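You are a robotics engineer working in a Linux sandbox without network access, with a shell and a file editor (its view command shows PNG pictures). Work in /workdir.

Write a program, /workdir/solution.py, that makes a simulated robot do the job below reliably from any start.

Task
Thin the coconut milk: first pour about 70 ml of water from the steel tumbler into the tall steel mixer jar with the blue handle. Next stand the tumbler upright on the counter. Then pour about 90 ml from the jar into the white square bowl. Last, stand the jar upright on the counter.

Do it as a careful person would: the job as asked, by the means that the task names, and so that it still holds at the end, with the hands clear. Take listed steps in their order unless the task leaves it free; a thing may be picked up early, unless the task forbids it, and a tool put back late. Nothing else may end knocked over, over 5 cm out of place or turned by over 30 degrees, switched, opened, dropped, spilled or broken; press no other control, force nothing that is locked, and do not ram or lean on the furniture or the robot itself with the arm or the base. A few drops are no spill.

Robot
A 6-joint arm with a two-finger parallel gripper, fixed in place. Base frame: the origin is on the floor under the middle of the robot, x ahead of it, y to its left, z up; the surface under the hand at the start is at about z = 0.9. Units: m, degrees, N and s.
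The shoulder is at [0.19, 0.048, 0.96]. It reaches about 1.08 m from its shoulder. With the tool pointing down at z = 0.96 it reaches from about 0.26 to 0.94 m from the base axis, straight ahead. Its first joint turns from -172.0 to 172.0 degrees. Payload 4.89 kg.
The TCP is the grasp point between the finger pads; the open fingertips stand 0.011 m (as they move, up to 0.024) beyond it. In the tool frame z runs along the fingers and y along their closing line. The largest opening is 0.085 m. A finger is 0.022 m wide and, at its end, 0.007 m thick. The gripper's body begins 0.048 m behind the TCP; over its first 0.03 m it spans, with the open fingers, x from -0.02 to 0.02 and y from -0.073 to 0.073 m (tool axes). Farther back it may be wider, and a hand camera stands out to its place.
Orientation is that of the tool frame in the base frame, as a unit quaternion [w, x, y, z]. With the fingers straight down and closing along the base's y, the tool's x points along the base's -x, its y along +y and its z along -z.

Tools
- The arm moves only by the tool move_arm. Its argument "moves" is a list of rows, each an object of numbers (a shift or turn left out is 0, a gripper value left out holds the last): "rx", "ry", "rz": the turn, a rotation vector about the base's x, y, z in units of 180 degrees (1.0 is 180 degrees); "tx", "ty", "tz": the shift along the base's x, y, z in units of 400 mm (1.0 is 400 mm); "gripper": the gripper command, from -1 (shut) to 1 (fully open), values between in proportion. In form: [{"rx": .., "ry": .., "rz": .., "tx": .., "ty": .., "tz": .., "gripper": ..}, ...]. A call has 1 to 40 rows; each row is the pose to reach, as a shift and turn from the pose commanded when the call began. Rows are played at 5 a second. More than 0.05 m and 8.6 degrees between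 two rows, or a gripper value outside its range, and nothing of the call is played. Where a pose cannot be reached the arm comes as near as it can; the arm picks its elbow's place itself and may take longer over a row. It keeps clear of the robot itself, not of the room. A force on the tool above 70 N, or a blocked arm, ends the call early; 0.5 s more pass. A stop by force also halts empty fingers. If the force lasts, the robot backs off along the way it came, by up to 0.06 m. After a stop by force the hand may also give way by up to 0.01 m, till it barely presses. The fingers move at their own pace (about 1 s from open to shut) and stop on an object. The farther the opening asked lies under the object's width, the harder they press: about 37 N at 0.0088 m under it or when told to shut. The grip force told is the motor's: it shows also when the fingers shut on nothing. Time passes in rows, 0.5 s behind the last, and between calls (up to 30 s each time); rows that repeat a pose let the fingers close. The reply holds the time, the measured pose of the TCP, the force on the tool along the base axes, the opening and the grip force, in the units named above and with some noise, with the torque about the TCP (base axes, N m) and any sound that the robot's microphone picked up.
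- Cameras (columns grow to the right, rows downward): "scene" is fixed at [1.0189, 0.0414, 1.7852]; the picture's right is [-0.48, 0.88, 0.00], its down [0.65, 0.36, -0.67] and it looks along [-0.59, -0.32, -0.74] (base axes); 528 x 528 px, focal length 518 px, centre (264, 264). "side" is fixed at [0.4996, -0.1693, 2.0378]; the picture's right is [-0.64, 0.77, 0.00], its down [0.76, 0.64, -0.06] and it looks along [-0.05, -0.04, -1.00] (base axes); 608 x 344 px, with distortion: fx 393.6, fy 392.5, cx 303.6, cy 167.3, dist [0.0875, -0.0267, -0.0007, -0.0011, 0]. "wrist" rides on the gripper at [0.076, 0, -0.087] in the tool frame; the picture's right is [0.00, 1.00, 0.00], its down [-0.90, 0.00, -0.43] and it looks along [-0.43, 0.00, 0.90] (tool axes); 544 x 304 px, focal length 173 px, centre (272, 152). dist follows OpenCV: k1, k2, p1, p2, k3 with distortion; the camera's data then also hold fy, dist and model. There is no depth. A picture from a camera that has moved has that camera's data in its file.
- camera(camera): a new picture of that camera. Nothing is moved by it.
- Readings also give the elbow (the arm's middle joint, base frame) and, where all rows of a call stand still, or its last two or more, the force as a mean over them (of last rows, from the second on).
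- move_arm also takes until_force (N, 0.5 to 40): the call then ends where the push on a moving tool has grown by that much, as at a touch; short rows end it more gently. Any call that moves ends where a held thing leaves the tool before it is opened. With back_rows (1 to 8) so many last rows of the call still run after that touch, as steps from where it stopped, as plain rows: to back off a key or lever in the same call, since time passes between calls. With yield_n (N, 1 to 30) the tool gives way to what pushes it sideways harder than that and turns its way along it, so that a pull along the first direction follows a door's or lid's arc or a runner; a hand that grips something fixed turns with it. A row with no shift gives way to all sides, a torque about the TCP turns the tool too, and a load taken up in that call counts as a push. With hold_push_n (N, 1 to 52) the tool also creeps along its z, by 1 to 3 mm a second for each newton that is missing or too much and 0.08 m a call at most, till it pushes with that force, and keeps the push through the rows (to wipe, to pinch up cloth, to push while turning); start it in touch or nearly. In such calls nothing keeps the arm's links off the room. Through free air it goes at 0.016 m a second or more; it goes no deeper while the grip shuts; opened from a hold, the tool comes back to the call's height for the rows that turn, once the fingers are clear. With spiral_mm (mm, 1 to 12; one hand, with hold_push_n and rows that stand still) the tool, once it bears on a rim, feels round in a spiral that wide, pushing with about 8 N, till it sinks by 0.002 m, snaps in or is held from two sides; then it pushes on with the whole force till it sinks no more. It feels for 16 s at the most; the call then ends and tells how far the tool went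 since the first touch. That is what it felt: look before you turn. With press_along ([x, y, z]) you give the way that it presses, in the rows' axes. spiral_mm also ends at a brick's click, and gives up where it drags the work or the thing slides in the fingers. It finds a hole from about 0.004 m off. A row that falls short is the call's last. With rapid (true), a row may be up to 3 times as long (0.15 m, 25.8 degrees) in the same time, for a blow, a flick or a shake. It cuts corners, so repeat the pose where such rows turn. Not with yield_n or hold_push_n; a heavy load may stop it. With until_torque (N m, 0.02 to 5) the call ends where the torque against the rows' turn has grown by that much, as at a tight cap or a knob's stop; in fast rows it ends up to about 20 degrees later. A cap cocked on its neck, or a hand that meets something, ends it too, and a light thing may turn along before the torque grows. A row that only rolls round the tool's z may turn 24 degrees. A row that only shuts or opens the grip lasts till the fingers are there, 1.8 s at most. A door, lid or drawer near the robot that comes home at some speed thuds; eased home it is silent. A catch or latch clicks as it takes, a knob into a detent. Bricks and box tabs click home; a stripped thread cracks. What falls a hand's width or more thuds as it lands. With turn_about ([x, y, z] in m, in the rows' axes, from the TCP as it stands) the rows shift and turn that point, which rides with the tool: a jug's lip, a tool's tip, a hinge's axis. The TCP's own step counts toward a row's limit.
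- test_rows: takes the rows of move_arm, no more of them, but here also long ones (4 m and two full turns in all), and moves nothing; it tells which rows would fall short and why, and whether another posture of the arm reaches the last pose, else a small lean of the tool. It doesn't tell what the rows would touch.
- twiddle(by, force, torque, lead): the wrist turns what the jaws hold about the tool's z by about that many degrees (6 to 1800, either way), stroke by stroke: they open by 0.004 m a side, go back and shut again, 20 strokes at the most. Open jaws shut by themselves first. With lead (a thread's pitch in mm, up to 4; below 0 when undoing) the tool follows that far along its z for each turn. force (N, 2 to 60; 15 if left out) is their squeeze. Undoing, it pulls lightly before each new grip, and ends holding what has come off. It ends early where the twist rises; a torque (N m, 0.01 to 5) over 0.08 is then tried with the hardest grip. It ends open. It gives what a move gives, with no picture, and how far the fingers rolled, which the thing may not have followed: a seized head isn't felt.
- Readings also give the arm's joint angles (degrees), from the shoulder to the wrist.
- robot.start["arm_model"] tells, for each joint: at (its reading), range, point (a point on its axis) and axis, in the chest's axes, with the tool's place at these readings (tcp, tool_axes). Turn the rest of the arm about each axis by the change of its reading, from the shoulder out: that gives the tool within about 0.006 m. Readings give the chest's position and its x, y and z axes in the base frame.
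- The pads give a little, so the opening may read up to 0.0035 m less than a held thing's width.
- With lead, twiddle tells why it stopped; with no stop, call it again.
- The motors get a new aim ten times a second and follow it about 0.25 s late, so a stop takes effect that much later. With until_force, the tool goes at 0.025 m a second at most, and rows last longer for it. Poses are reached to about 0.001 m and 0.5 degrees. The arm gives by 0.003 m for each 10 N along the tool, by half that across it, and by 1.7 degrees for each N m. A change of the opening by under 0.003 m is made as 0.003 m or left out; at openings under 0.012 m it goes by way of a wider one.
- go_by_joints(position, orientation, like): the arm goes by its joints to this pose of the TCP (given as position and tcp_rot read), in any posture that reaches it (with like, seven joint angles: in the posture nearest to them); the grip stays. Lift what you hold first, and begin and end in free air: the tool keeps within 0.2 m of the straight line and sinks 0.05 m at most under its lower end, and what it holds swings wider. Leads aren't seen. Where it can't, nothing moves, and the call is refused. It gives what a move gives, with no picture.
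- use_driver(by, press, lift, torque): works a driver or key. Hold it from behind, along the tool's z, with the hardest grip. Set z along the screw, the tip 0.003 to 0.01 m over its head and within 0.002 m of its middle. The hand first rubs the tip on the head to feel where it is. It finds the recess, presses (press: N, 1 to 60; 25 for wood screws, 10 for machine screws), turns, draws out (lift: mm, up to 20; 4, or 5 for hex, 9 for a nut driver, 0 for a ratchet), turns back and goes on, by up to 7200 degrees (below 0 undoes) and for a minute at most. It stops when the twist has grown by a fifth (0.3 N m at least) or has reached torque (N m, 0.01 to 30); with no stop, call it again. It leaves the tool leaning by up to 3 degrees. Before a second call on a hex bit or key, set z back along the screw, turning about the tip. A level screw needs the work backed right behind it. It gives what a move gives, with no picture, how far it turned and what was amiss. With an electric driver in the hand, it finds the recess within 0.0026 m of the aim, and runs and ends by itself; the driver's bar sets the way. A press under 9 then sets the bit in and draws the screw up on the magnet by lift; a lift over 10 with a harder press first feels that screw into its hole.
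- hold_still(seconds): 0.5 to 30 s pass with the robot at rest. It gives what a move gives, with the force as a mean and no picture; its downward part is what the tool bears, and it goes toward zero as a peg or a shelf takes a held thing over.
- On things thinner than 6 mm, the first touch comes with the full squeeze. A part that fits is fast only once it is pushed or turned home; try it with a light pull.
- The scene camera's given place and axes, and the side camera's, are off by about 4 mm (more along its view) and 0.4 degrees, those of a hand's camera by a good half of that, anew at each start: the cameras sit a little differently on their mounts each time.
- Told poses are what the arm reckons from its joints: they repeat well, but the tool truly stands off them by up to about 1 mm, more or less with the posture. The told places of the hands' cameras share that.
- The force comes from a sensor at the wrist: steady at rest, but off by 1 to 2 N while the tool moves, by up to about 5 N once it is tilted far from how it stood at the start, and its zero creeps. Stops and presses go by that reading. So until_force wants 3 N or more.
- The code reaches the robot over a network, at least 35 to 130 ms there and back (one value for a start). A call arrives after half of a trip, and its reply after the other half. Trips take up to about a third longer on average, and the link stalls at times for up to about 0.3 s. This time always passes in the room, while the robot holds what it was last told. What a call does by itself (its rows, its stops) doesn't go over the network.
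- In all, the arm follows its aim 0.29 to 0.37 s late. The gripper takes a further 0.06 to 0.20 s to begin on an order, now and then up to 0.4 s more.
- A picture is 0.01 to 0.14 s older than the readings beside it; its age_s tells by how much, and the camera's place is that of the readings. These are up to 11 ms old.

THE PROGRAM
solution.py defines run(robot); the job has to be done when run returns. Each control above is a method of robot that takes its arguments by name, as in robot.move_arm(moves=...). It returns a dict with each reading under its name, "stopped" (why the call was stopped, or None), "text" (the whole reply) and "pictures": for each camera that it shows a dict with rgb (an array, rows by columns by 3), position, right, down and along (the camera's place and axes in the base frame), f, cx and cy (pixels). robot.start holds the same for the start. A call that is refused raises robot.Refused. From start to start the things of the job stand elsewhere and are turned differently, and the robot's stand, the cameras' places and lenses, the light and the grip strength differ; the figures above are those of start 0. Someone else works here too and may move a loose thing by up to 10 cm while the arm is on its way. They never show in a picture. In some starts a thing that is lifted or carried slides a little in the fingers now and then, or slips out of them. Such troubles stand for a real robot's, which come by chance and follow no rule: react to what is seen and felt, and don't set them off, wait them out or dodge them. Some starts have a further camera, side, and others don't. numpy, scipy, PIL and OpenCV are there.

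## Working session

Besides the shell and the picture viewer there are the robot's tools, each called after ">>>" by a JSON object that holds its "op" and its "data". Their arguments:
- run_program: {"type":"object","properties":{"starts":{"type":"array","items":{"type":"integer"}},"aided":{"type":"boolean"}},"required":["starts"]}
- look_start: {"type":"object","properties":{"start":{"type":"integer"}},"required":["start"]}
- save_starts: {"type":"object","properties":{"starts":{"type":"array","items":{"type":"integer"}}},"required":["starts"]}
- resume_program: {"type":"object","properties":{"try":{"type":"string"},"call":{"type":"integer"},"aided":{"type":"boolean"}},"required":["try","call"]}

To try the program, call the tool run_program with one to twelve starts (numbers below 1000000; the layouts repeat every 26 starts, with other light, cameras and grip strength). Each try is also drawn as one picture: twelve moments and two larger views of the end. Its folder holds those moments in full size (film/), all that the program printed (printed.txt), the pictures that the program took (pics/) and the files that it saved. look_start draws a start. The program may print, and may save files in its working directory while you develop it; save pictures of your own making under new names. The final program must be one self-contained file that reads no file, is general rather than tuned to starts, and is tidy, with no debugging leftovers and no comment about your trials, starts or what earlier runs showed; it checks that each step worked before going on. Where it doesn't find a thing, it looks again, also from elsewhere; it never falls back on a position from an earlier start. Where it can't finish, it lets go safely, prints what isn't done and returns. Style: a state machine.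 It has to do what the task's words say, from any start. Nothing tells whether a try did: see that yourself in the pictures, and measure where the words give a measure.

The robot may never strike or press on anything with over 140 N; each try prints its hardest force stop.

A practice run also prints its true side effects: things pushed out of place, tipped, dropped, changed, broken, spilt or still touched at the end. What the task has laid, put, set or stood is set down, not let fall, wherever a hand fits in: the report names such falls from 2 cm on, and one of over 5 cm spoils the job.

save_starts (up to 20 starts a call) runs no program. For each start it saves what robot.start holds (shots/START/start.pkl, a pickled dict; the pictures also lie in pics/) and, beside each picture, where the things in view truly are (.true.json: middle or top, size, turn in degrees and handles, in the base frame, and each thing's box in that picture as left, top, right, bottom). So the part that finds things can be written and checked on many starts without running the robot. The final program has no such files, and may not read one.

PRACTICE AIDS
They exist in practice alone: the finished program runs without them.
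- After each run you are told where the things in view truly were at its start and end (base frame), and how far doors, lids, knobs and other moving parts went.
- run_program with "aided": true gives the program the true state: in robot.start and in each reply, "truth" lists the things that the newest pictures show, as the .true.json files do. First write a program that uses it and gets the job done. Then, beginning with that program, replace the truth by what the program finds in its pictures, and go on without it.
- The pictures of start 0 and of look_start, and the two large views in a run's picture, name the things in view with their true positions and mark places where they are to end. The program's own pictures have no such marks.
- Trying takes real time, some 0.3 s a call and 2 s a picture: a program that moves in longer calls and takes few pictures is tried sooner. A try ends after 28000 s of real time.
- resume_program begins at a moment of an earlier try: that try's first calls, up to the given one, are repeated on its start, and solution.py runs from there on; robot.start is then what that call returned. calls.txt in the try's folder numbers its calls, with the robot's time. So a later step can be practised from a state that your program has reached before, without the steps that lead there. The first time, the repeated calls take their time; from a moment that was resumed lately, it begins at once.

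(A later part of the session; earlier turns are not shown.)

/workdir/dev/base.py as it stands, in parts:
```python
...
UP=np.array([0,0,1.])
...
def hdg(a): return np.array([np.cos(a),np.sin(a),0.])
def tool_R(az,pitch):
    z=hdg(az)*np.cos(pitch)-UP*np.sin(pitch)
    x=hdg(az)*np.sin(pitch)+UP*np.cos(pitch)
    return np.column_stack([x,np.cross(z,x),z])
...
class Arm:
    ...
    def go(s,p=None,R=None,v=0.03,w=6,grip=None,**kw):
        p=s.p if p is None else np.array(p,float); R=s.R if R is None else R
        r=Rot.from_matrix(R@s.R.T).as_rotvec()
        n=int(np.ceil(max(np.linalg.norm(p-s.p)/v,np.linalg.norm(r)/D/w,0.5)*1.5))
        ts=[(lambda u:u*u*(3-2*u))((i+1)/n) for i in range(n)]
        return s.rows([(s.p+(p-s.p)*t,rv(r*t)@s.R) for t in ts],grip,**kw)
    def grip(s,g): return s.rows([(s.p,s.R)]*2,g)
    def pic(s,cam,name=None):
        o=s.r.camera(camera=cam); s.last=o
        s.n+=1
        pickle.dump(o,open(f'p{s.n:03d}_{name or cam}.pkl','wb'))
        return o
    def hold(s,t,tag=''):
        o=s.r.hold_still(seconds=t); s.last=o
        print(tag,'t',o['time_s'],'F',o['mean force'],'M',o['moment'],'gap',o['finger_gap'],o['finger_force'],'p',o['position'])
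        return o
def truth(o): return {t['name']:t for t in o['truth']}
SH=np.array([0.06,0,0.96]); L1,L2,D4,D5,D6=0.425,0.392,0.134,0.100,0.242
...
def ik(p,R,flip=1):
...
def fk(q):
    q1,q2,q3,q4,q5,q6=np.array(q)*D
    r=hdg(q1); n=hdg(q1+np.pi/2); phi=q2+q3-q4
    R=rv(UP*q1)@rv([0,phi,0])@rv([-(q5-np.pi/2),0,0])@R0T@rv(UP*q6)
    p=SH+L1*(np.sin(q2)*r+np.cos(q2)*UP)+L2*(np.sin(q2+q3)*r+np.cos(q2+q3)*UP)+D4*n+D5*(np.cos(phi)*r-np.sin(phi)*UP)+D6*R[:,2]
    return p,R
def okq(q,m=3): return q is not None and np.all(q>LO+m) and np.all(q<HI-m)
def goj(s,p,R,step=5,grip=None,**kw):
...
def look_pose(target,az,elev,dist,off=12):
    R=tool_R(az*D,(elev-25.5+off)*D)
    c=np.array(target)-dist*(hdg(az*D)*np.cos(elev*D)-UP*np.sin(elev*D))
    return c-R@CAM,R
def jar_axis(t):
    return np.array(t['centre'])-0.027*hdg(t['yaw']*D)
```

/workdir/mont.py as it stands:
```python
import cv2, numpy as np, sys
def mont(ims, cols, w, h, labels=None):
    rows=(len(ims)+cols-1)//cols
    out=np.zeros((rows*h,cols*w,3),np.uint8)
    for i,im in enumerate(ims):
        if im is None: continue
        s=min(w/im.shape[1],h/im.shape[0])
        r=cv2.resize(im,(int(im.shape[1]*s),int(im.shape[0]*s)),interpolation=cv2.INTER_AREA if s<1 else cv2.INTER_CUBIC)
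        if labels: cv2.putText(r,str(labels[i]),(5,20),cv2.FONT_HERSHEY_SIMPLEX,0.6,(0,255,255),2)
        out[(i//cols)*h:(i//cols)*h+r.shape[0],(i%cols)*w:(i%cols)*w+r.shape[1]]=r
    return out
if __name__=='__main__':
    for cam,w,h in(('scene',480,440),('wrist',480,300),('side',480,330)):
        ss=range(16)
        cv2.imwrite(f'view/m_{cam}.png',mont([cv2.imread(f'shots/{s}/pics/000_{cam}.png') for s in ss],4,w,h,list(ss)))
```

>>> {"op": "run_program", "data": {"starts": [11], "aided": true}}

```text
start 11: the program crashed; ended at 37 s after 17 calls; force stops 1, the hardest at 70 N; side effects: none; picture: runs/005_start11/film.png
truly, at the start (base frame, m): steel tumbler middle [0.577, -0.578, 0.953], turned 34.0 degrees; mixer jar middle [0.466, -0.255, 1.008], turned -89.0 degrees; black granite counter top [0.8, -0.3, 0.9], turned -90.0 degrees; square bowl middle [0.741, -0.083, 0.932], turned -79.0 degrees
truly, at the end (base frame, m): steel tumbler middle [0.577, -0.578, 0.953], turned 34.0 degrees; mixer jar middle [0.466, -0.255, 1.008], turned -89.0 degrees; black granite counter top [0.8, -0.3, 0.9], turned -90.0 degrees; square bowl middle [0.741, -0.083, 0.932], turned -79.0 degrees
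 'yaw': -90.0}, {'name': 'square bowl', 'centre': [0.741, -0.083, 0.932], 'size': [0.135, 0.124, 0.057], 'yaw': -79.0, 'tilt': 0, 'foot_top_z': [0.903, 0.96]}, {'name': 'chilli paste bowl', 'centre': [0.635, -0.103, 0.918], 'size': [0.066, 0.063, 0.031], 'yaw': -90.0, 'tilt': 0, 'foot_top_z': [0.903, 0.934]}, {'name': 'square plate', 'centre': [0.695, -0.044, 0.908], 'size': [0.227, 0.239, 0.017], 'yaw': -85.0, 'tilt': 0, 'foot_top_z': [0.9, 0.917]}, {'name': 'strainer', 'centre': [0.847, -0.294, 0.976], 'size': [0.345, 0.18, 0.067], 'yaw': -139.0, 'tilt': 0, 'foot_top_z': [0.942, 1.009]}, {'name': 'coconut pulp', 'centre': [0.911, -0.24, 0.967], 'corners': [[0.966, -0.22, 0.968], [0.893, -0.184, 0.968], [0.854, -0.239, 0.967], [0.902, -0.3, 0.975]], 'top_z': 0.987}, {'name': 'steel pot', 'centre': [0.913, -0.239, 0.95], 'size': [0.2, 0.2, 0.1], 'yaw': -90.0, 'tilt': 0, 'foot_top_z': [0.9, 1.0]}, {'name': 'teaspoon', 'centre': [0.9, 0.065, 0.907], 'size': [0.14, 0.029, 0.014], 'yaw': -6.0, 'tilt': 0, 'foot_top_z': [0.9, 0.914], 'handles': [[0.881, 0.067, 0.907]]}, {'name': 'measuring jug', 'centre': [0.7, 0.235, 0.972], 'size': [0.173, 0.12, 0.145], 'yaw': -110.0, 'tilt': 0, 'foot_top_z': [0.9, 1.045], 'handles': [[0.673, 0.159, 0.98]]}, {'name': 'steel bowl', 'centre': [0.9, 0.175, 0.928], 'size': [0.124, 0.118, 0.056], 'yaw': -90.0, 'tilt': 0, 'foot_top_z': [0.9, 0.956]}]
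handle [ 0.468  -0.3956  1.1867] [-60.6458  15.121   64.2696  67.5718  83.4289  28.6733]
handle [ 0.468  -0.449   1.0702] [-68.0893  47.7506  37.2301  28.4259  71.4476  11.8684]
unreachable [np.float64(0.468), np.float64(-0.4489515528569156), 1.22] None
handle [ 0.5714 -0.351   1.0794] [-37.2546  51.6988  27.2474  30.1316 115.4044 -20.5747]
unreachable [np.float64(0.5714334080414389), np.float64(-0.3510492506334771), 1.22] None
Traceback (most recent call last):
  File "solution.py", line 108, in run
    look(H,175,50,0.2,'handle')
    ~~~~^^^^^^^^^^^^^^^^^^^^^^^
  File "solution.py", line 102, in look
    a.goj(p,R); a.pic('wrist',name); T.update(truth(a.last))
    ~~~~~^^^^^
  File "solution.py", line 78, in goj
    n=int(np.ceil(max(np.abs(qb-qa).max()/step,0.5)*1.5))
                             ~~^~~
TypeError: unsupported operand type(s) for -: 'float' and 'NoneType'
```

```bash
cd /workdir; grep -v '^\[{' runs/005_start11/printed.txt; cat > show.py <<'E'
import sys,glob,pickle,cv2,numpy as np
from mont import mont
out,cols,sc=sys.argv[1],int(sys.argv[2]),float(sys.argv[3])
ims=[];lab=[]
for f in sys.argv[4:]:
    if f.endswith('.png'): ims.append(cv2.imread(f)); lab.append(f.split('/')[-1][:-4]); continue
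    o=pickle.load(open(f,'rb'))
    for p in o['pictures'].values(): ims.append(np.ascontiguousarray(p['rgb'][...,::-1])); lab.append(f.split('/')[-1][:-4])
cv2.imwrite(out,mont(ims,cols,int(max(i.shape[1] for i in ims)*sc),int(max(i.shape[0] for i in ims)*sc),lab))
E
python3 show.py view/a.png 3 1.2 runs/004_start11/p00[34]*.pkl runs/005_start11/*.pkl
```

```text
jar [ 0.4655 -0.2816  1.2127] [-54.5204   3.9766  73.7717  66.6863  82.2128  34.7244]
jar [ 0.4655 -0.3232  1.1728] [-62.5432  21.745   59.7496  41.3949  71.4951  20.652 ]
bowl [ 0.6445 -0.1387  1.0256] [-44.2383   6.7565 118.3432 142.1677  43.8799 113.072 ]
STOP stopped in row 10: the force on the tool passed its limit at 70 N (the readings are from after the stop); the commanded pose is now the measured one
handle [ 0.468  -0.3956  1.1867] [-60.6458  15.121   64.2696  67.5718  83.4289  28.6733]
handle [ 0.468  -0.449   1.0702] [-68.0893  47.7506  37.2301  28.4259  71.4476  11.8684]
unreachable [np.float64(0.468), np.float64(-0.4489515528569156), 1.22] None
handle [ 0.5714 -0.351   1.0794] [-37.2546  51.6988  27.2474  30.1316 115.4044 -20.5747]
unreachable [np.float64(0.5714334080414389), np.float64(-0.3510492506334771), 1.22] None
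Traceback (most recent call last):
  File "solution.py", line 108, in run
    look(H,175,50,0.2,'handle')
    ~~~~^^^^^^^^^^^^^^^^^^^^^^^
  File "solution.py", line 102, in look
    a.goj(p,R); a.pic('wrist',name); T.update(truth(a.last))
    ~~~~~^^^^^
  File "solution.py", line 78, in goj
    n=int(np.ceil(max(np.abs(qb-qa).max()/step,0.5)*1.5))
                             ~~^~~
TypeError: unsupported operand type(s) for -: 'float' and 'NoneType'
```

View /workdir/view/a.png

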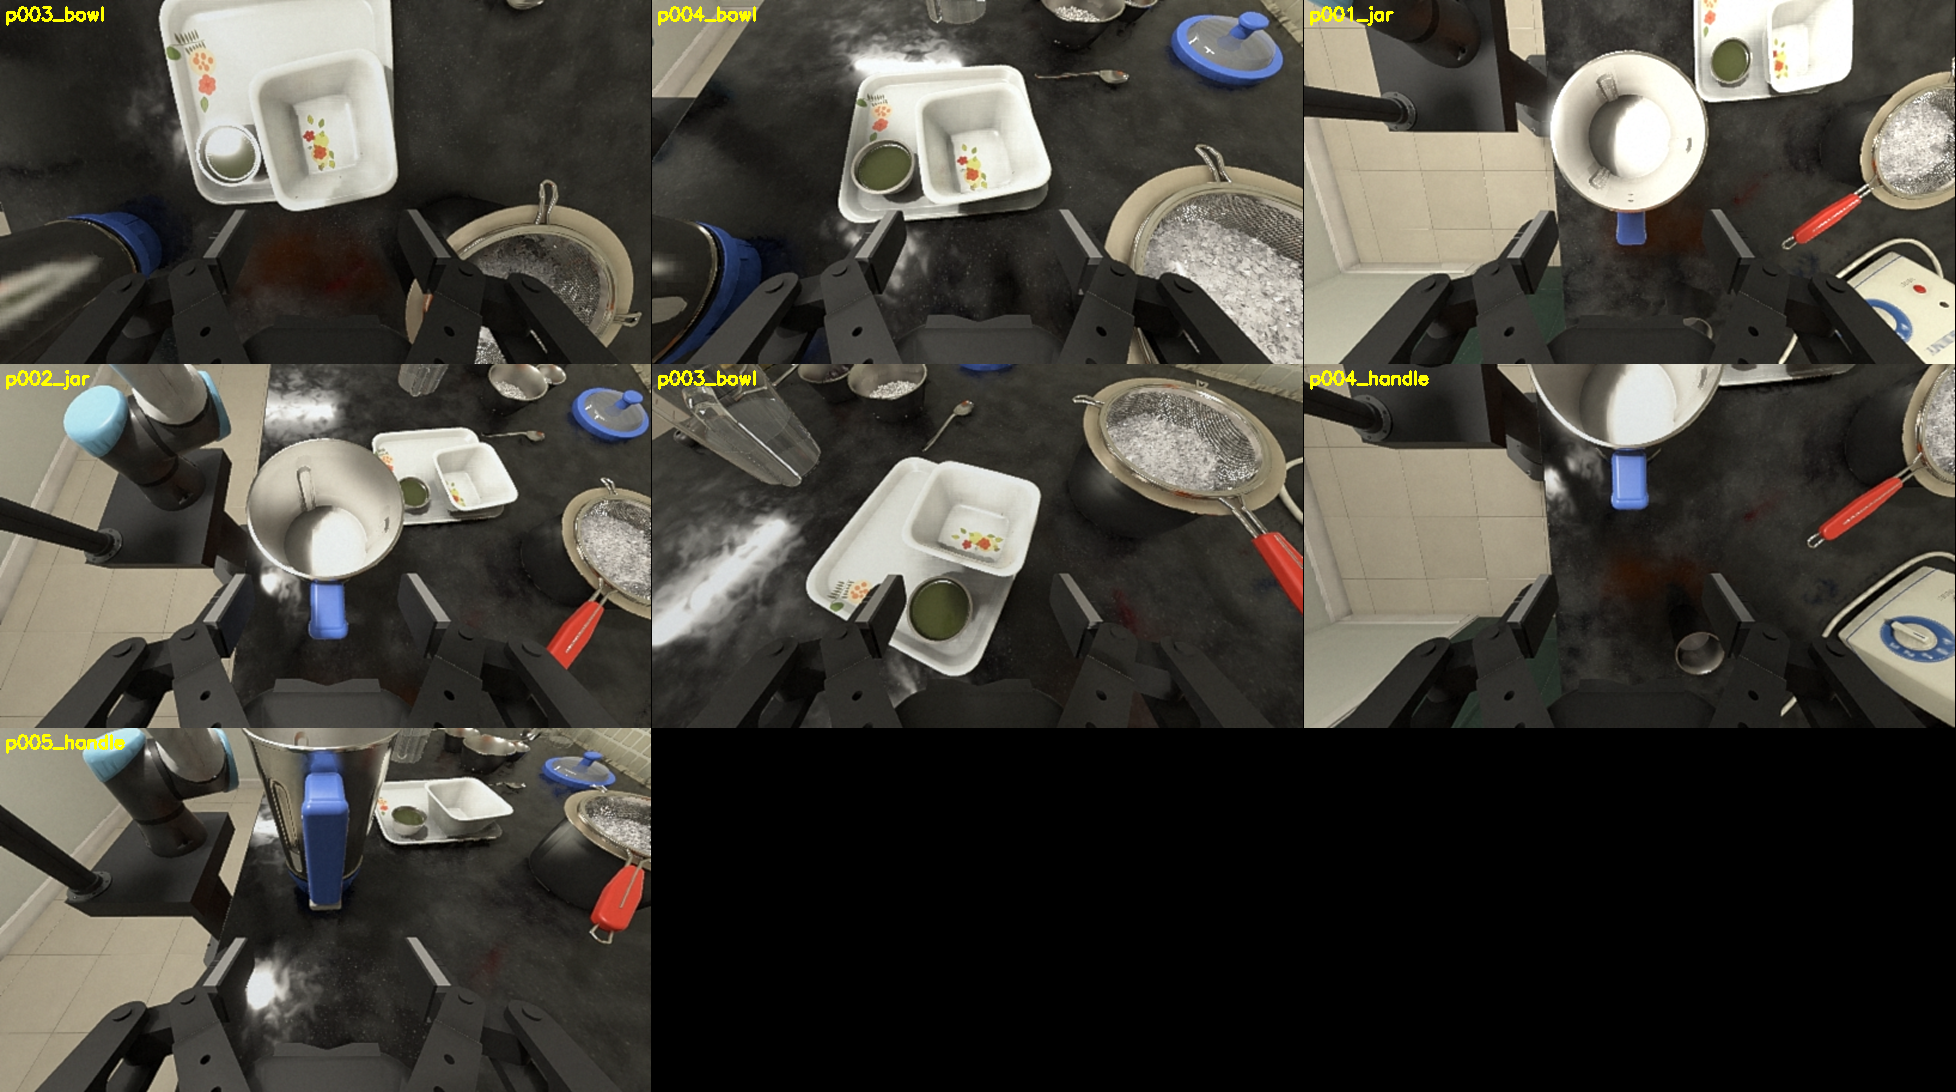

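```bash
cd /workdir; cat >> dev/base.py <<'E'
HAND=np.array([[0,0,-0.085,0.042],[0,0,-0.12,0.042],[0,0,-0.16,0.042],[0,0,-0.2,0.042],[0,0,-0.242,0.045],[0,0,-0.27,0.042],
  [0.076,0,-0.1,0.03],[0.076,0.025,-0.1,0.025],[0.076,-0.025,-0.1,0.025],[0,0.055,-0.055,0.025],[0,-0.055,-0.055,0.025],[0,0.052,-0.025,0.018],[0,-0.052,-0.025,0.018],[0,0.047,0,0.014],[0,-0.047,0,0.014]])
def spheres(q):
    q1,q2,q3,q4,q5,q6=np.array(q)*D
    r=hdg(q1); n=hdg(q1+np.pi/2); phi=q2+q3-q4; u=np.cos(phi)*r-np.sin(phi)*UP
    E=SH+L1*(np.sin(q2)*r+np.cos(q2)*UP); A=E+L2*(np.sin(q2+q3)*r+np.cos(q2+q3)*UP)
    p,R=fk(q); out=[np.c_[p+HAND[:,:3]@R.T,HAND[:,3]]]
    for a,b,rad,k in((SH+0.138*n,E+0.138*n,0.06,8),(E,A,0.05,9),(A,A+D4*n,0.048,4),(A+D4*n-0.02*u,A+D4*n+0.06*u,0.045,3)):
        out.append(np.c_[np.linspace(a,b,k),np.full(k,rad)])
    return np.vstack(out)
def clear(S,obs):
    d=np.where(S[:,0]+S[:,3]>0.29,S[:,2]-S[:,3]-0.9,1).min()
    for x,y,r,z in obs:
        h=np.hypot(S[:,0]-x,S[:,1]-y)-r; v=S[:,2]-z
        d=min(d,(np.hypot(np.maximum(h,0),np.maximum(v,0))+np.minimum(np.maximum(h,v),0)-S[:,3]).min())
    return d
def obstacles(T):
    J=jar_axis(T['mixer jar']); H=T['mixer jar']['handles'][0]; C=T['steel tumbler']['centre']; B=T['square bowl']['centre']
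    return dict(jar=(J[0],J[1],0.07,1.115),handle=(H[0],H[1],0.02,1.1),tum=(C[0],C[1],0.037,1.005),bowl=(B[0],B[1],0.08,0.96),pot=(B[0]+0.172,B[1]-0.156,0.1,1.01),
       sh=(B[0]+0.03,B[1]-0.28,0.07,1.01),jug=(B[0]-0.04,B[1]+0.318,0.09,1.045),mixer=(B[0]+0.23,B[1]-0.53,0.15,1.12))
def transit(s,p,R,obs,m=0.02):
    qa=ik(s.p,s.R); qb=ik(np.array(p,float),R)
    if not okq(qb) or clear(spheres(qb),obs)<m: print('no goal',qb, qb is not None and clear(spheres(qb),obs)); return False
    def free(a,b): return all(clear(spheres(a+(b-a)*t),obs)>=min(m,clear(spheres(qa),obs))-1e-4 for t in np.linspace(0,1,int(np.abs(b-a).max()/3)+3))
    def up(q,d): return q+np.array([0,-d,0,-d,0,0])
    for da,db in((0,0),(0,12),(12,0),(12,12),(25,25)):
        w=[qa,up(qa,da),up(qb,db),qb]
        if all(free(x,y) for x,y in zip(w,w[1:])):
            for x,y in zip(w,w[1:]):
                if np.abs(x-y).max()>0.01: s.goj(*fk(y))
            return True
    print('no path'); return False
Arm.transit=transit
E
cat > dev/e4.py <<'E'
def run(robot):
    a=Arm(robot); T=truth(robot.start); O=obstacles(T); obs=list(O.values())
    J=jar_axis(T['mixer jar']); yaw=T['mixer jar']['yaw']; C=np.array(T['steel tumbler']['centre']); B=np.array(T['square bowl']['centre'])
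    H=np.array(T['mixer jar']['handles'][0])
    def look(t,az,el,d,name):
        p,R=look_pose(t,az,el,d)
        if a.transit(p,R,obs): a.pic('wrist',name)
    Jt=np.array([J[0],J[1],1.115]); Ct=np.array([C[0],C[1],1.005])
    look(H,5,35,0.18,'handle'); look(H,175,55,0.17,'handle')
    look(Ct,30,90,0.16,'tum'); look(Ct,30,65,0.16,'tum'); look(Ct,30,45,0.16,'tum');look(C,30,35,0.2,'tum')
    az=yaw*D+np.pi
    for pitch,rad,z in((90,0.114,1.075),(90,0.098,1.085),(45,0.108,1.08),(10,0.108,1.085),(45,0.114,1.04)):
        J=jar_axis(T['mixer jar']); az=T['mixer jar']['yaw']*D+np.pi
        R=tool_R(az,pitch*D); p=J-rad*hdg(az); p[2]=z
        if not a.transit(p-0.08*R[:,2],R,obs,0.005): continue
        a.go(p,v=0.015,grip=0.3); a.hold(1,f'open {pitch} {rad} {z}')
        a.grip(-1); a.hold(1,'shut')
        a.go(p+[0,0,0.03],v=0.006); o=a.hold(1,'lifted'); print(o['tcp_rot'])
        o=a.pic('wrist','held'); print(truth(o).get('mixer jar'))
        a.hold(4,'later'); o=a.pic('scene','held'); print(truth(o).get('mixer jar'))
        a.go(p,v=0.006); a.grip(0.3); a.go(p-0.08*R[:,2],grip=1)
        T.update(truth(a.pic('scene')));print(T['mixer jar'])
E
cat dev/base.py dev/e4.py > solution.py
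```

```text
(no output)
```

>>> {"op": "run_program", "data": {"starts": [11], "aided": true}}

```text
start 11: the program ran to its end; ended at 148 s after 79 calls; force stops 0; side effects: none; picture: runs/006_start11/film.png
truly, at the start (base frame, m): steel tumbler middle [0.577, -0.578, 0.953], turned 34.0 degrees; mixer jar middle [0.466, -0.255, 1.008], turned -89.0 degrees; black granite counter top [0.8, -0.3, 0.9], turned -90.0 degrees; square bowl middle [0.741, -0.083, 0.932], turned -79.0 degrees
truly, at the end (base frame, m): steel tumbler middle [0.577, -0.578, 0.953], turned 34.0 degrees; mixer jar middle [0.47, -0.272, 1.008], turned -89.0 degrees; black granite counter top [0.8, -0.3, 0.9], turned -90.0 degrees; square bowl middle [0.741, -0.083, 0.932], turned -79.0 degrees; chilli paste bowl middle [0.635, -0.103, 0.918], turned -90.0 degrees; strainer middle [0.847, -0.294, 0.976], turned -139.0 degrees
truly, parts that move: top right counter unit drawer slides from 0 (shut) to 475 (open) mm: 0 at the start, 0 to 0 on the way, 0 at the end; mixer speed dial turns from 0 (shut) to 105 (open) degrees: -0 at the start, -0 to -0 on the way, -0 at the end
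-0.05, -0.03, -0.08] gap 0.0337 23.5 p [0.4683, -0.3445, 1.1085]
{'name': 'mixer jar', 'centre': [0.467, -0.276, 1.021], 'size': [0.194, 0.14, 0.215], 'yaw': -89.0, 'tilt': 12, 'foot_top_z': [0.896, 1.146], 'handles': [[0.468, -0.355, 1.07]]}
{'name': 'mixer jar', 'centre': [0.467, -0.265, 1.008], 'size': [0.194, 0.14, 0.215], 'yaw': -89.0, 'tilt': 0, 'foot_top_z': [0.9, 1.115], 'handles': [[0.469, -0.353, 1.039]]}
STOP stopped in row 12: the arm was blocked (upper arm on something outside); the commanded pose is now the measured one
open 10 0.108 1.085 t 102.5 F [0.49, -2.64, -0.04] M [0.11, 0.0, 0.0] gap 0.0553 0.1 p [0.4699, -0.3463, 1.0843]
shut t 105.9 F [0.84, -2.81, 0.31] M [0.13, 0.0, -0.07] gap 0.0337 24.3 p [0.47, -0.3464, 1.0843]
lifted t 110.0 F [0.85, -0.86, -9.43] M [-0.26, -0.08, -0.07] gap 0.0337 23.8 p [0.4698, -0.3469, 1.1146]
[-0.451, 0.539, 0.552, 0.448]
{'name': 'mixer jar', 'centre': [0.47, -0.284, 1.022], 'size': [0.194, 0.14, 0.215], 'yaw': -89.0, 'tilt': 13, 'foot_top_z': [0.895, 1.149], 'handles': [[0.47, -0.362, 1.072]]}
later t 114.8 F [0.86, -0.83, -9.29] M [-0.24, -0.08, -0.08] gap 0.0337 23.4 p [0.4697, -0.3469, 1.1146]
{'name': 'mixer jar', 'centre': [0.47, -0.285, 1.022], 'size': [0.194, 0.14, 0.215], 'yaw': -89.0, 'tilt': 13, 'foot_top_z': [0.895, 1.149], 'handles': [[0.47, -0.362, 1.072]]}
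{'name': 'mixer jar', 'centre': [0.469, -0.269, 1.008], 'size': [0.194, 0.14, 0.215], 'yaw': -89.0, 'tilt': 0, 'foot_top_z': [0.9, 1.115], 'handles': [[0.47, -0.356, 1.039]]}
open 45 0.114 1.04 t 129.3 F [0.5, -1.77, 0.16] M [0.12, 0.02, 0.02] gap 0.0553 0.0 p [0.4719, -0.3562, 1.0396]
shut t 132.8 F [-0.79, -2.23, 0.55] M [0.01, -0.02, -0.02] gap 0.034 23.6 p [0.4716, -0.3563, 1.0396]
lifted t 136.8 F [0.12, -0.03, -6.87] M [0.16, 0.02, -0.04] gap 0.034 24.0 p [0.4719, -0.3555, 1.0694]
[-0.273, 0.647, 0.661, 0.266]
{'name': 'mixer jar', 'centre': [0.47, -0.272, 1.021], 'size': [0.194, 0.14, 0.215], 'yaw': -89.0, 'tilt': 12, 'foot_top_z': [0.896, 1.146], 'handles': [[0.472, -0.351, 1.07]]}
later t 141.5 F [0.08, -0.08, -6.72] M [0.18, -0.01, -0.05] gap 0.034 23.7 p [0.4719, -0.3555, 1.0695]
{'name': 'mixer jar', 'centre': [0.47, -0.272, 1.021], 'size': [0.194, 0.14, 0.215], 'yaw': -89.0, 'tilt': 12, 'foot_top_z': [0.896, 1.146], 'handles': [[0.472, -0.351, 1.07]]}
{'name': 'mixer jar', 'centre': [0.47, -0.272, 1.008], 'size': [0.194, 0.14, 0.215], 'yaw': -89.0, 'tilt': 0, 'foot_top_z': [0.9, 1.115], 'handles': [[0.472, -0.359, 1.039]]}
```

```bash
cd /workdir; d=$(ls -d runs/* | tail -1); cat $d/printed.txt;  python3 show.py view/a.png 3 1.2 $d/p00[1-6]*.pkl; python3 show.py view/b.png 4 0.9 $d/*held.pkl
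```

```text
no path
no path
open 90 0.114 1.075 t 25.7 F [0.09, -0.07, 0.73] M [-0.01, 0.04, 0.0] gap 0.0553 0.0 p [0.4678, -0.3419, 1.0754]
shut t 29.1 F [-1.05, -0.28, 1.39] M [0.18, 0.24, 0.01] gap 0.034 23.7 p [0.4676, -0.3419, 1.0754]
lifted t 33.1 F [0.14, 0.96, -7.82] M [-0.23, 0.04, -0.02] gap 0.034 24.4 p [0.4679, -0.3415, 1.1054]
[0.002, 0.701, 0.713, -0.002]
{'name': 'mixer jar', 'centre': [0.466, -0.266, 1.021], 'size': [0.194, 0.14, 0.215], 'yaw': -89.0, 'tilt': 12, 'foot_top_z': [0.896, 1.146], 'handles': [[0.468, -0.345, 1.069]]}
later t 37.8 F [0.09, 0.91, -7.63] M [-0.19, 0.02, 0.0] gap 0.034 23.7 p [0.4679, -0.3415, 1.1055]
{'name': 'mixer jar', 'centre': [0.466, -0.266, 1.021], 'size': [0.194, 0.14, 0.215], 'yaw': -89.0, 'tilt': 12, 'foot_top_z': [0.896, 1.146], 'handles': [[0.468, -0.345, 1.069]]}
{'name': 'mixer jar', 'centre': [0.467, -0.259, 1.008], 'size': [0.194, 0.14, 0.215], 'yaw': -89.0, 'tilt': 0, 'foot_top_z': [0.9, 1.115], 'handles': [[0.468, -0.347, 1.039]]}
open 90 0.098 1.085 t 50.0 F [0.03, -0.16, 0.53] M [0.04, 0.01, 0.0] gap 0.0553 0.2 p [0.4682, -0.3298, 1.0856]
shut t 53.4 F [-0.88, -1.42, 0.92] M [0.0, -0.38, 0.09] gap 0.034 23.8 p [0.468, -0.3302, 1.0856]
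lifted t 57.4 F [-0.02, 1.64, -7.65] M [0.01, -0.02, -0.03] gap 0.034 23.6 p [0.468, -0.3299, 1.1151]
[0.001, 0.702, 0.713, 0.001]
{'name': 'mixer jar', 'centre': [0.467, -0.273, 1.021], 'size': [0.194, 0.14, 0.215], 'yaw': -89.0, 'tilt': 12, 'foot_top_z': [0.896, 1.147], 'handles': [[0.468, -0.351, 1.071]]}
later t 62.1 F [-0.05, 0.99, -6.53] M [0.02, -0.03, -0.04] gap 0.034 24.1 p [0.4681, -0.3298, 1.1152]
{'name': 'mixer jar', 'centre': [0.467, -0.273, 1.021], 'size': [0.194, 0.14, 0.215], 'yaw': -89.0, 'tilt': 12, 'foot_top_z': [0.895, 1.147], 'handles': [[0.469, -0.351, 1.071]]}
{'name': 'mixer jar', 'centre': [0.467, -0.264, 1.008], 'size': [0.194, 0.14, 0.215], 'yaw': -89.0, 'tilt': 0, 'foot_top_z': [0.9, 1.115], 'handles': [[0.469, -0.351, 1.039]]}
open 45 0.108 1.08 t 76.6 F [-0.08, -1.93, 0.86] M [0.12, -0.01, -0.03] gap 0.0553 0.0 p [0.4689, -0.3453, 1.0804]
shut t 80.0 F [-0.19, -2.26, 1.14] M [0.24, 0.16, 0.07] gap 0.0337 24.4 p [0.4688, -0.3454, 1.0804]
lifted t 84.0 F [0.2, -0.71, -7.89] M [-0.11, 0.0, -0.04] gap 0.0337 24.5 p [0.4684, -0.3445, 1.1084]
[-0.27, 0.649, 0.659, 0.267]
{'name': 'mixer jar', 'centre': [0.467, -0.276, 1.021], 'size': [0.194, 0.14, 0.215], 'yaw': -89.0, 'tilt': 12, 'foot_top_z': [0.896, 1.146], 'handles': [[0.468, -0.355, 1.07]]}
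later t 88.7 F [0.2, -0.72, -7.69] M [-0.05, -0.03, -0.08] gap 0.0337 23.5 p [0.4683, -0.3445, 1.1085]
{'name': 'mixer jar', 'centre': [0.467, -0.276, 1.021], 'size': [0.194, 0.14, 0.215], 'yaw': -89.0, 'tilt': 12, 'foot_top_z': [0.896, 1.146], 'handles': [[0.468, -0.355, 1.07]]}
{'name': 'mixer jar', 'centre': [0.467, -0.265, 1.008], 'size': [0.194, 0.14, 0.215], 'yaw': -89.0, 'tilt': 0, 'foot_top_z': [0.9, 1.115], 'handles': [[0.469, -0.353, 1.039]]}
STOP stopped in row 12: the arm was blocked (upper arm on something outside); the commanded pose is now the measured one
open 10 0.108 1.085 t 102.5 F [0.49, -2.64, -0.04] M [0.11, 0.0, 0.0] gap 0.0553 0.1 p [0.4699, -0.3463, 1.0843]
shut t 105.9 F [0.84, -2.81, 0.31] M [0.13, 0.0, -0.07] gap 0.0337 24.3 p [0.47, -0.3464, 1.0843]
lifted t 110.0 F [0.85, -0.86, -9.43] M [-0.26, -0.08, -0.07] gap 0.0337 23.8 p [0.4698, -0.3469, 1.1146]
[-0.451, 0.539, 0.552, 0.448]
{'name': 'mixer jar', 'centre': [0.47, -0.284, 1.022], 'size': [0.194, 0.14, 0.215], 'yaw': -89.0, 'tilt': 13, 'foot_top_z': [0.895, 1.149], 'handles': [[0.47, -0.362, 1.072]]}
later t 114.8 F [0.86, -0.83, -9.29] M [-0.24, -0.08, -0.08] gap 0.0337 23.4 p [0.4697, -0.3469, 1.1146]
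{'name': 'mixer jar', 'centre': [0.47, -0.285, 1.022], 'size': [0.194, 0.14, 0.215], 'yaw': -89.0, 'tilt': 13, 'foot_top_z': [0.895, 1.149], 'handles': [[0.47, -0.362, 1.072]]}
{'name': 'mixer jar', 'centre': [0.469, -0.269, 1.008], 'size': [0.194, 0.14, 0.215], 'yaw': -89.0, 'tilt': 0, 'foot_top_z': [0.9, 1.115], 'handles': [[0.47, -0.356, 1.039]]}
open 45 0.114 1.04 t 129.3 F [0.5, -1.77, 0.16] M [0.12, 0.02, 0.02] gap 0.0553 0.0 p [0.4719, -0.3562, 1.0396]
shut t 132.8 F [-0.79, -2.23, 0.55] M [0.01, -0.02, -0.02] gap 0.034 23.6 p [0.4716, -0.3563, 1.0396]
lifted t 136.8 F [0.12, -0.03, -6.87] M [0.16, 0.02, -0.04] gap 0.034 24.0 p [0.4719, -0.3555, 1.0694]
[-0.273, 0.647, 0.661, 0.266]
{'name': 'mixer jar', 'centre': [0.47, -0.272, 1.021], 'size': [0.194, 0.14, 0.215], 'yaw': -89.0, 'tilt': 12, 'foot_top_z': [0.896, 1.146], 'handles': [[0.472, -0.351, 1.07]]}
later t 141.5 F [0.08, -0.08, -6.72] M [0.18, -0.01, -0.05] gap 0.034 23.7 p [0.4719, -0.3555, 1.0695]
{'name': 'mixer jar', 'centre': [0.47, -0.272, 1.021], 'size': [0.194, 0.14, 0.215], 'yaw': -89.0, 'tilt': 12, 'foot_top_z': [0.896, 1.146], 'handles': [[0.472, -0.351, 1.07]]}
{'name': 'mixer jar', 'centre': [0.47, -0.272, 1.008], 'size': [0.194, 0.14, 0.215], 'yaw': -89.0, 'tilt': 0, 'foot_top_z': [0.9, 1.115], 'handles': [[0.472, -0.359, 1.039]]}
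```

View /workdir/view/a.png

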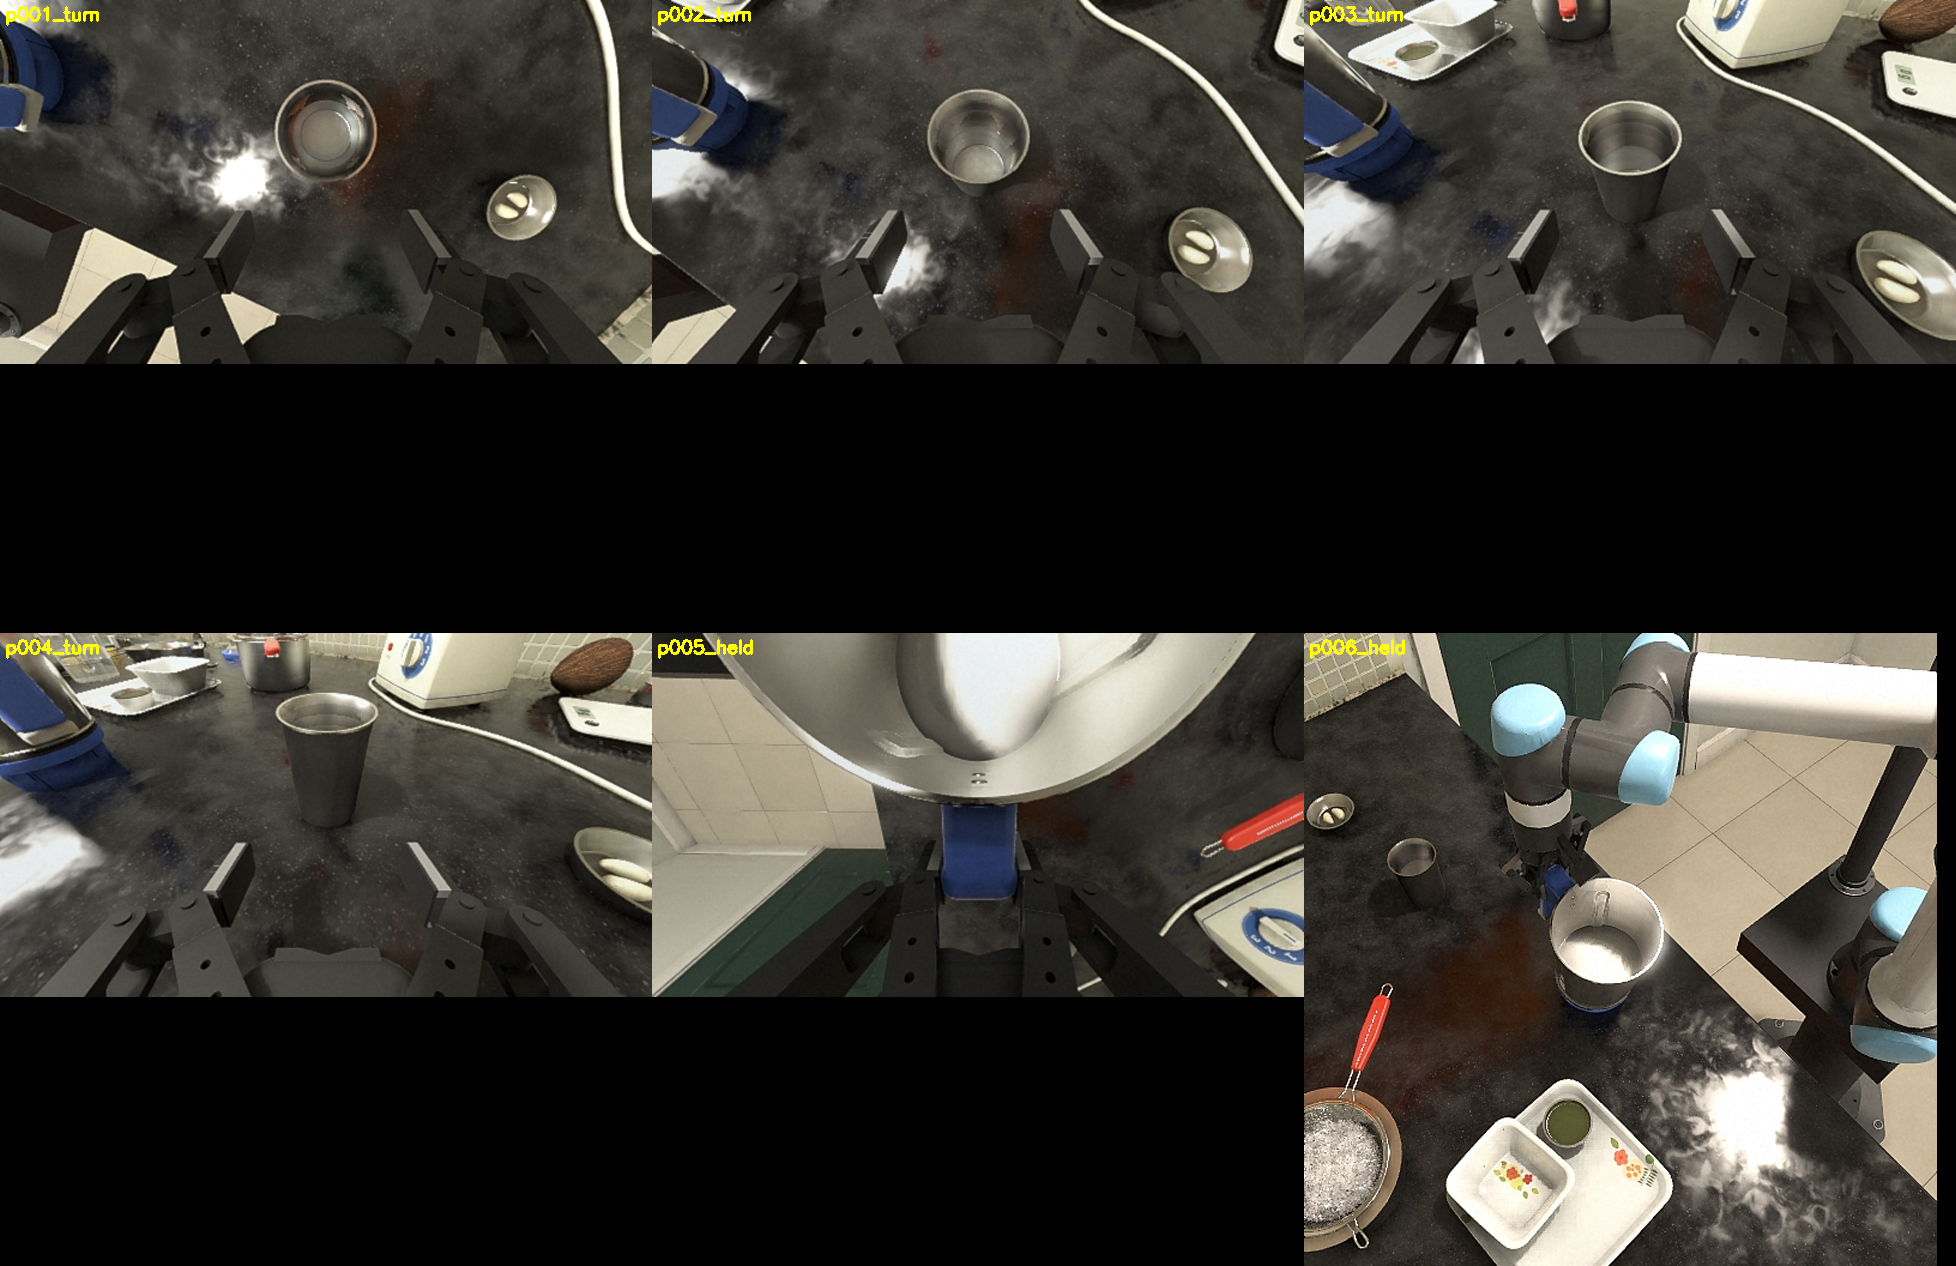

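View /workdir/view/b.png

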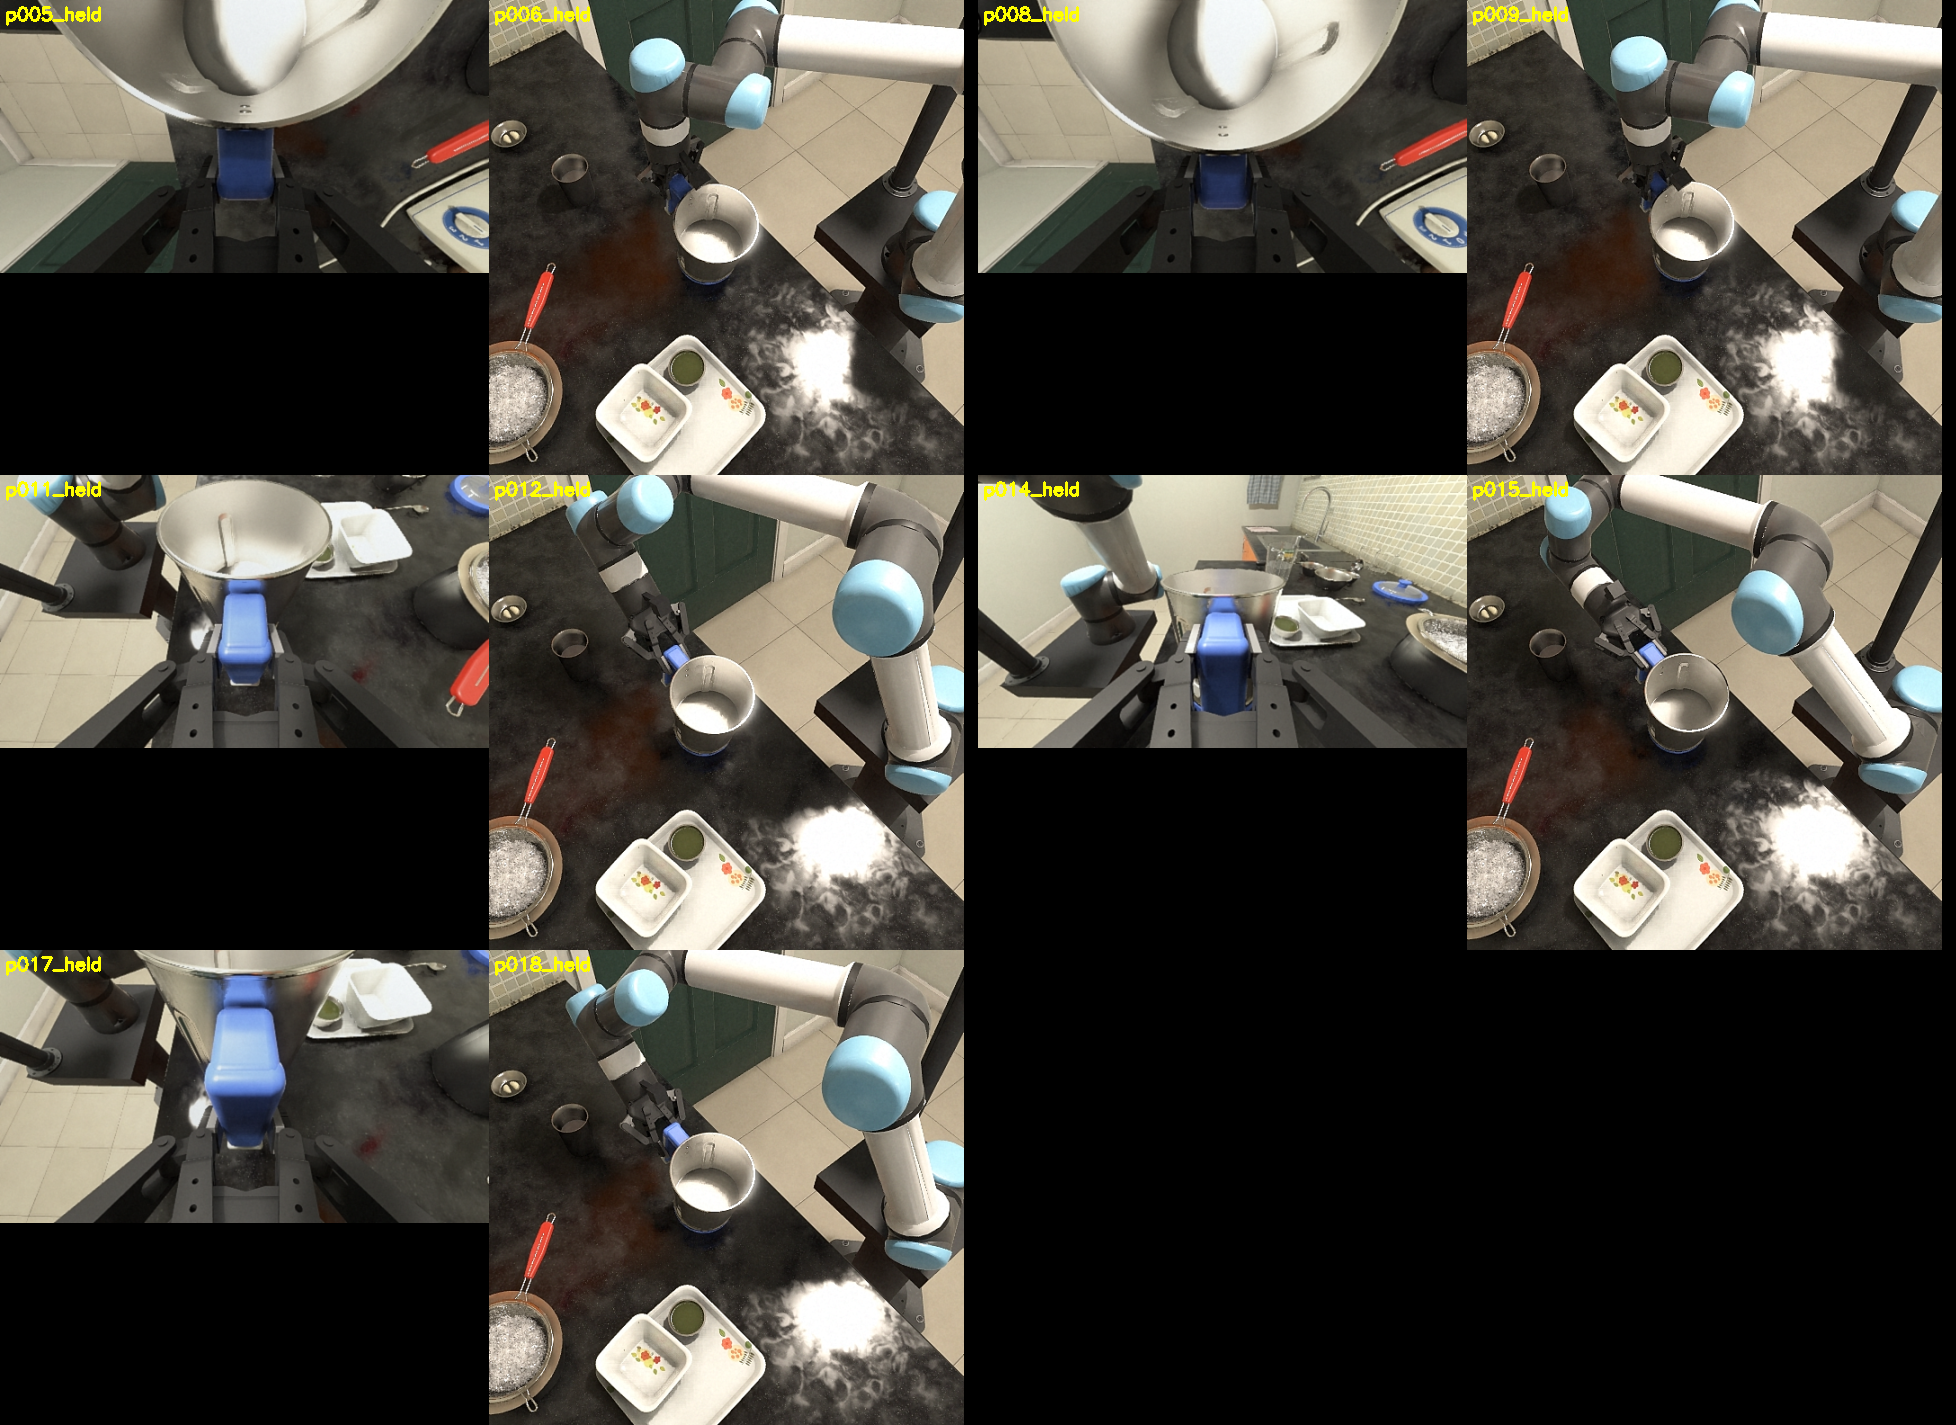

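```bash
cd /workdir; cat > /tmp/t.py <<'E'
exec(open('/workdir/dev/base.py').read())
q=ik(np.array([0.4699,-0.3463,1.0843]),tool_R(91*D,10*D)); print(q)
S=spheres(q)
for s in S[15:]: print(s, clear(s[None],[(0.4665,-0.238,0.07,1.115)]))
q=ik(np.array([ 0.6445,-0.1387,1.0256]),tool_R(30*D,(55-13.5)*D)); print(q,clear(spheres(q),[(0.4665,-0.228,0.07,1.115)]))
E
python3 /tmp/t.py; sed -n 1,200p runs/006_start11/calls.txt | cut -c1-200 | sed -n 45,60p; python3 show.py view/a.png 2 1.8 runs/005_start11/p00[1245]*.pkl runs/006_start11/p00[13]*.pkl
```

```text
[-65.4712  43.963   52.0976  16.9465  66.8497   4.3238]
[0.1855 0.0573 0.96   0.06  ] 0.2775927472925837
[0.203  0.0189 1.0037 0.06  ] 0.2380096998474709
[ 0.2205 -0.0194  1.0474  0.06  ] 0.1990641944392399
[ 0.238  -0.0577  1.0911  0.06  ] 0.13110438726837292
[ 0.2555 -0.0961  1.1348  0.06  ] 0.1253169879344298
[ 0.273  -0.1344  1.1785  0.06  ] 0.10237983851337604
[ 0.2905 -0.1728  1.2222  0.06  ] 0.0991848134975915
[ 0.308  -0.2111  1.2659  0.06  ] 0.11608767354175173
[ 0.1825 -0.2684  1.2659  0.05  ] 0.2132007428683183
[ 0.2027 -0.3127  1.2607  0.05  ] 0.20084866296568804
[ 0.2229 -0.3571  1.2556  0.05  ] 0.19535912808553163
[ 0.2432 -0.4014  1.2504  0.05  ] 0.19711060676753822
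[ 0.2634 -0.4457  1.2452  0.05  ] 0.206092028485249
[ 0.2836 -0.49    1.24    0.05  ] 0.2218665796943376
[ 0.3039 -0.5344  1.2349  0.05  ] 0.24365340265017627
[ 0.3241 -0.5787  1.2297  0.05  ] 0.2705009523401691
[ 0.3443 -0.623   1.2245  0.05  ] 0.2745233482118884
[ 0.3443 -0.623   1.2245  0.048 ] 0.2765233482118884
[ 0.3849 -0.6045  1.2245  0.048 ] 0.2764983073952992
[ 0.4256 -0.5859  1.2245  0.048 ] 0.25298130328460666
[ 0.4662 -0.5674  1.2245  0.048 ] 0.2335792928623573
[ 0.4647 -0.564   1.2442  0.045 ] 0.241716585096095
[ 0.4678 -0.5708  1.2049  0.045 ] 0.23278831351510576
[ 0.4709 -0.5777  1.1656  0.045 ] 0.2206030546819936
[-44.242    6.7559 118.3508 142.171   43.8788 113.067 ] -0.022693130571051587
45 84.1 s camera
46 88.7 s hold_still
47 88.8 s camera
48 91.4 s move_arm
49 93.4 s move_arm
50 95.0 s move_arm
51 95.1 s camera
52 98.4 s move_arm
53 100.9 s move_arm
54 102.5 s hold_still
55 104.3 s move_arm
56 105.9 s hold_still
57 108.4 s move_arm
58 110.0 s hold_still
59 110.2 s camera
60 114.8 s hold_still
```

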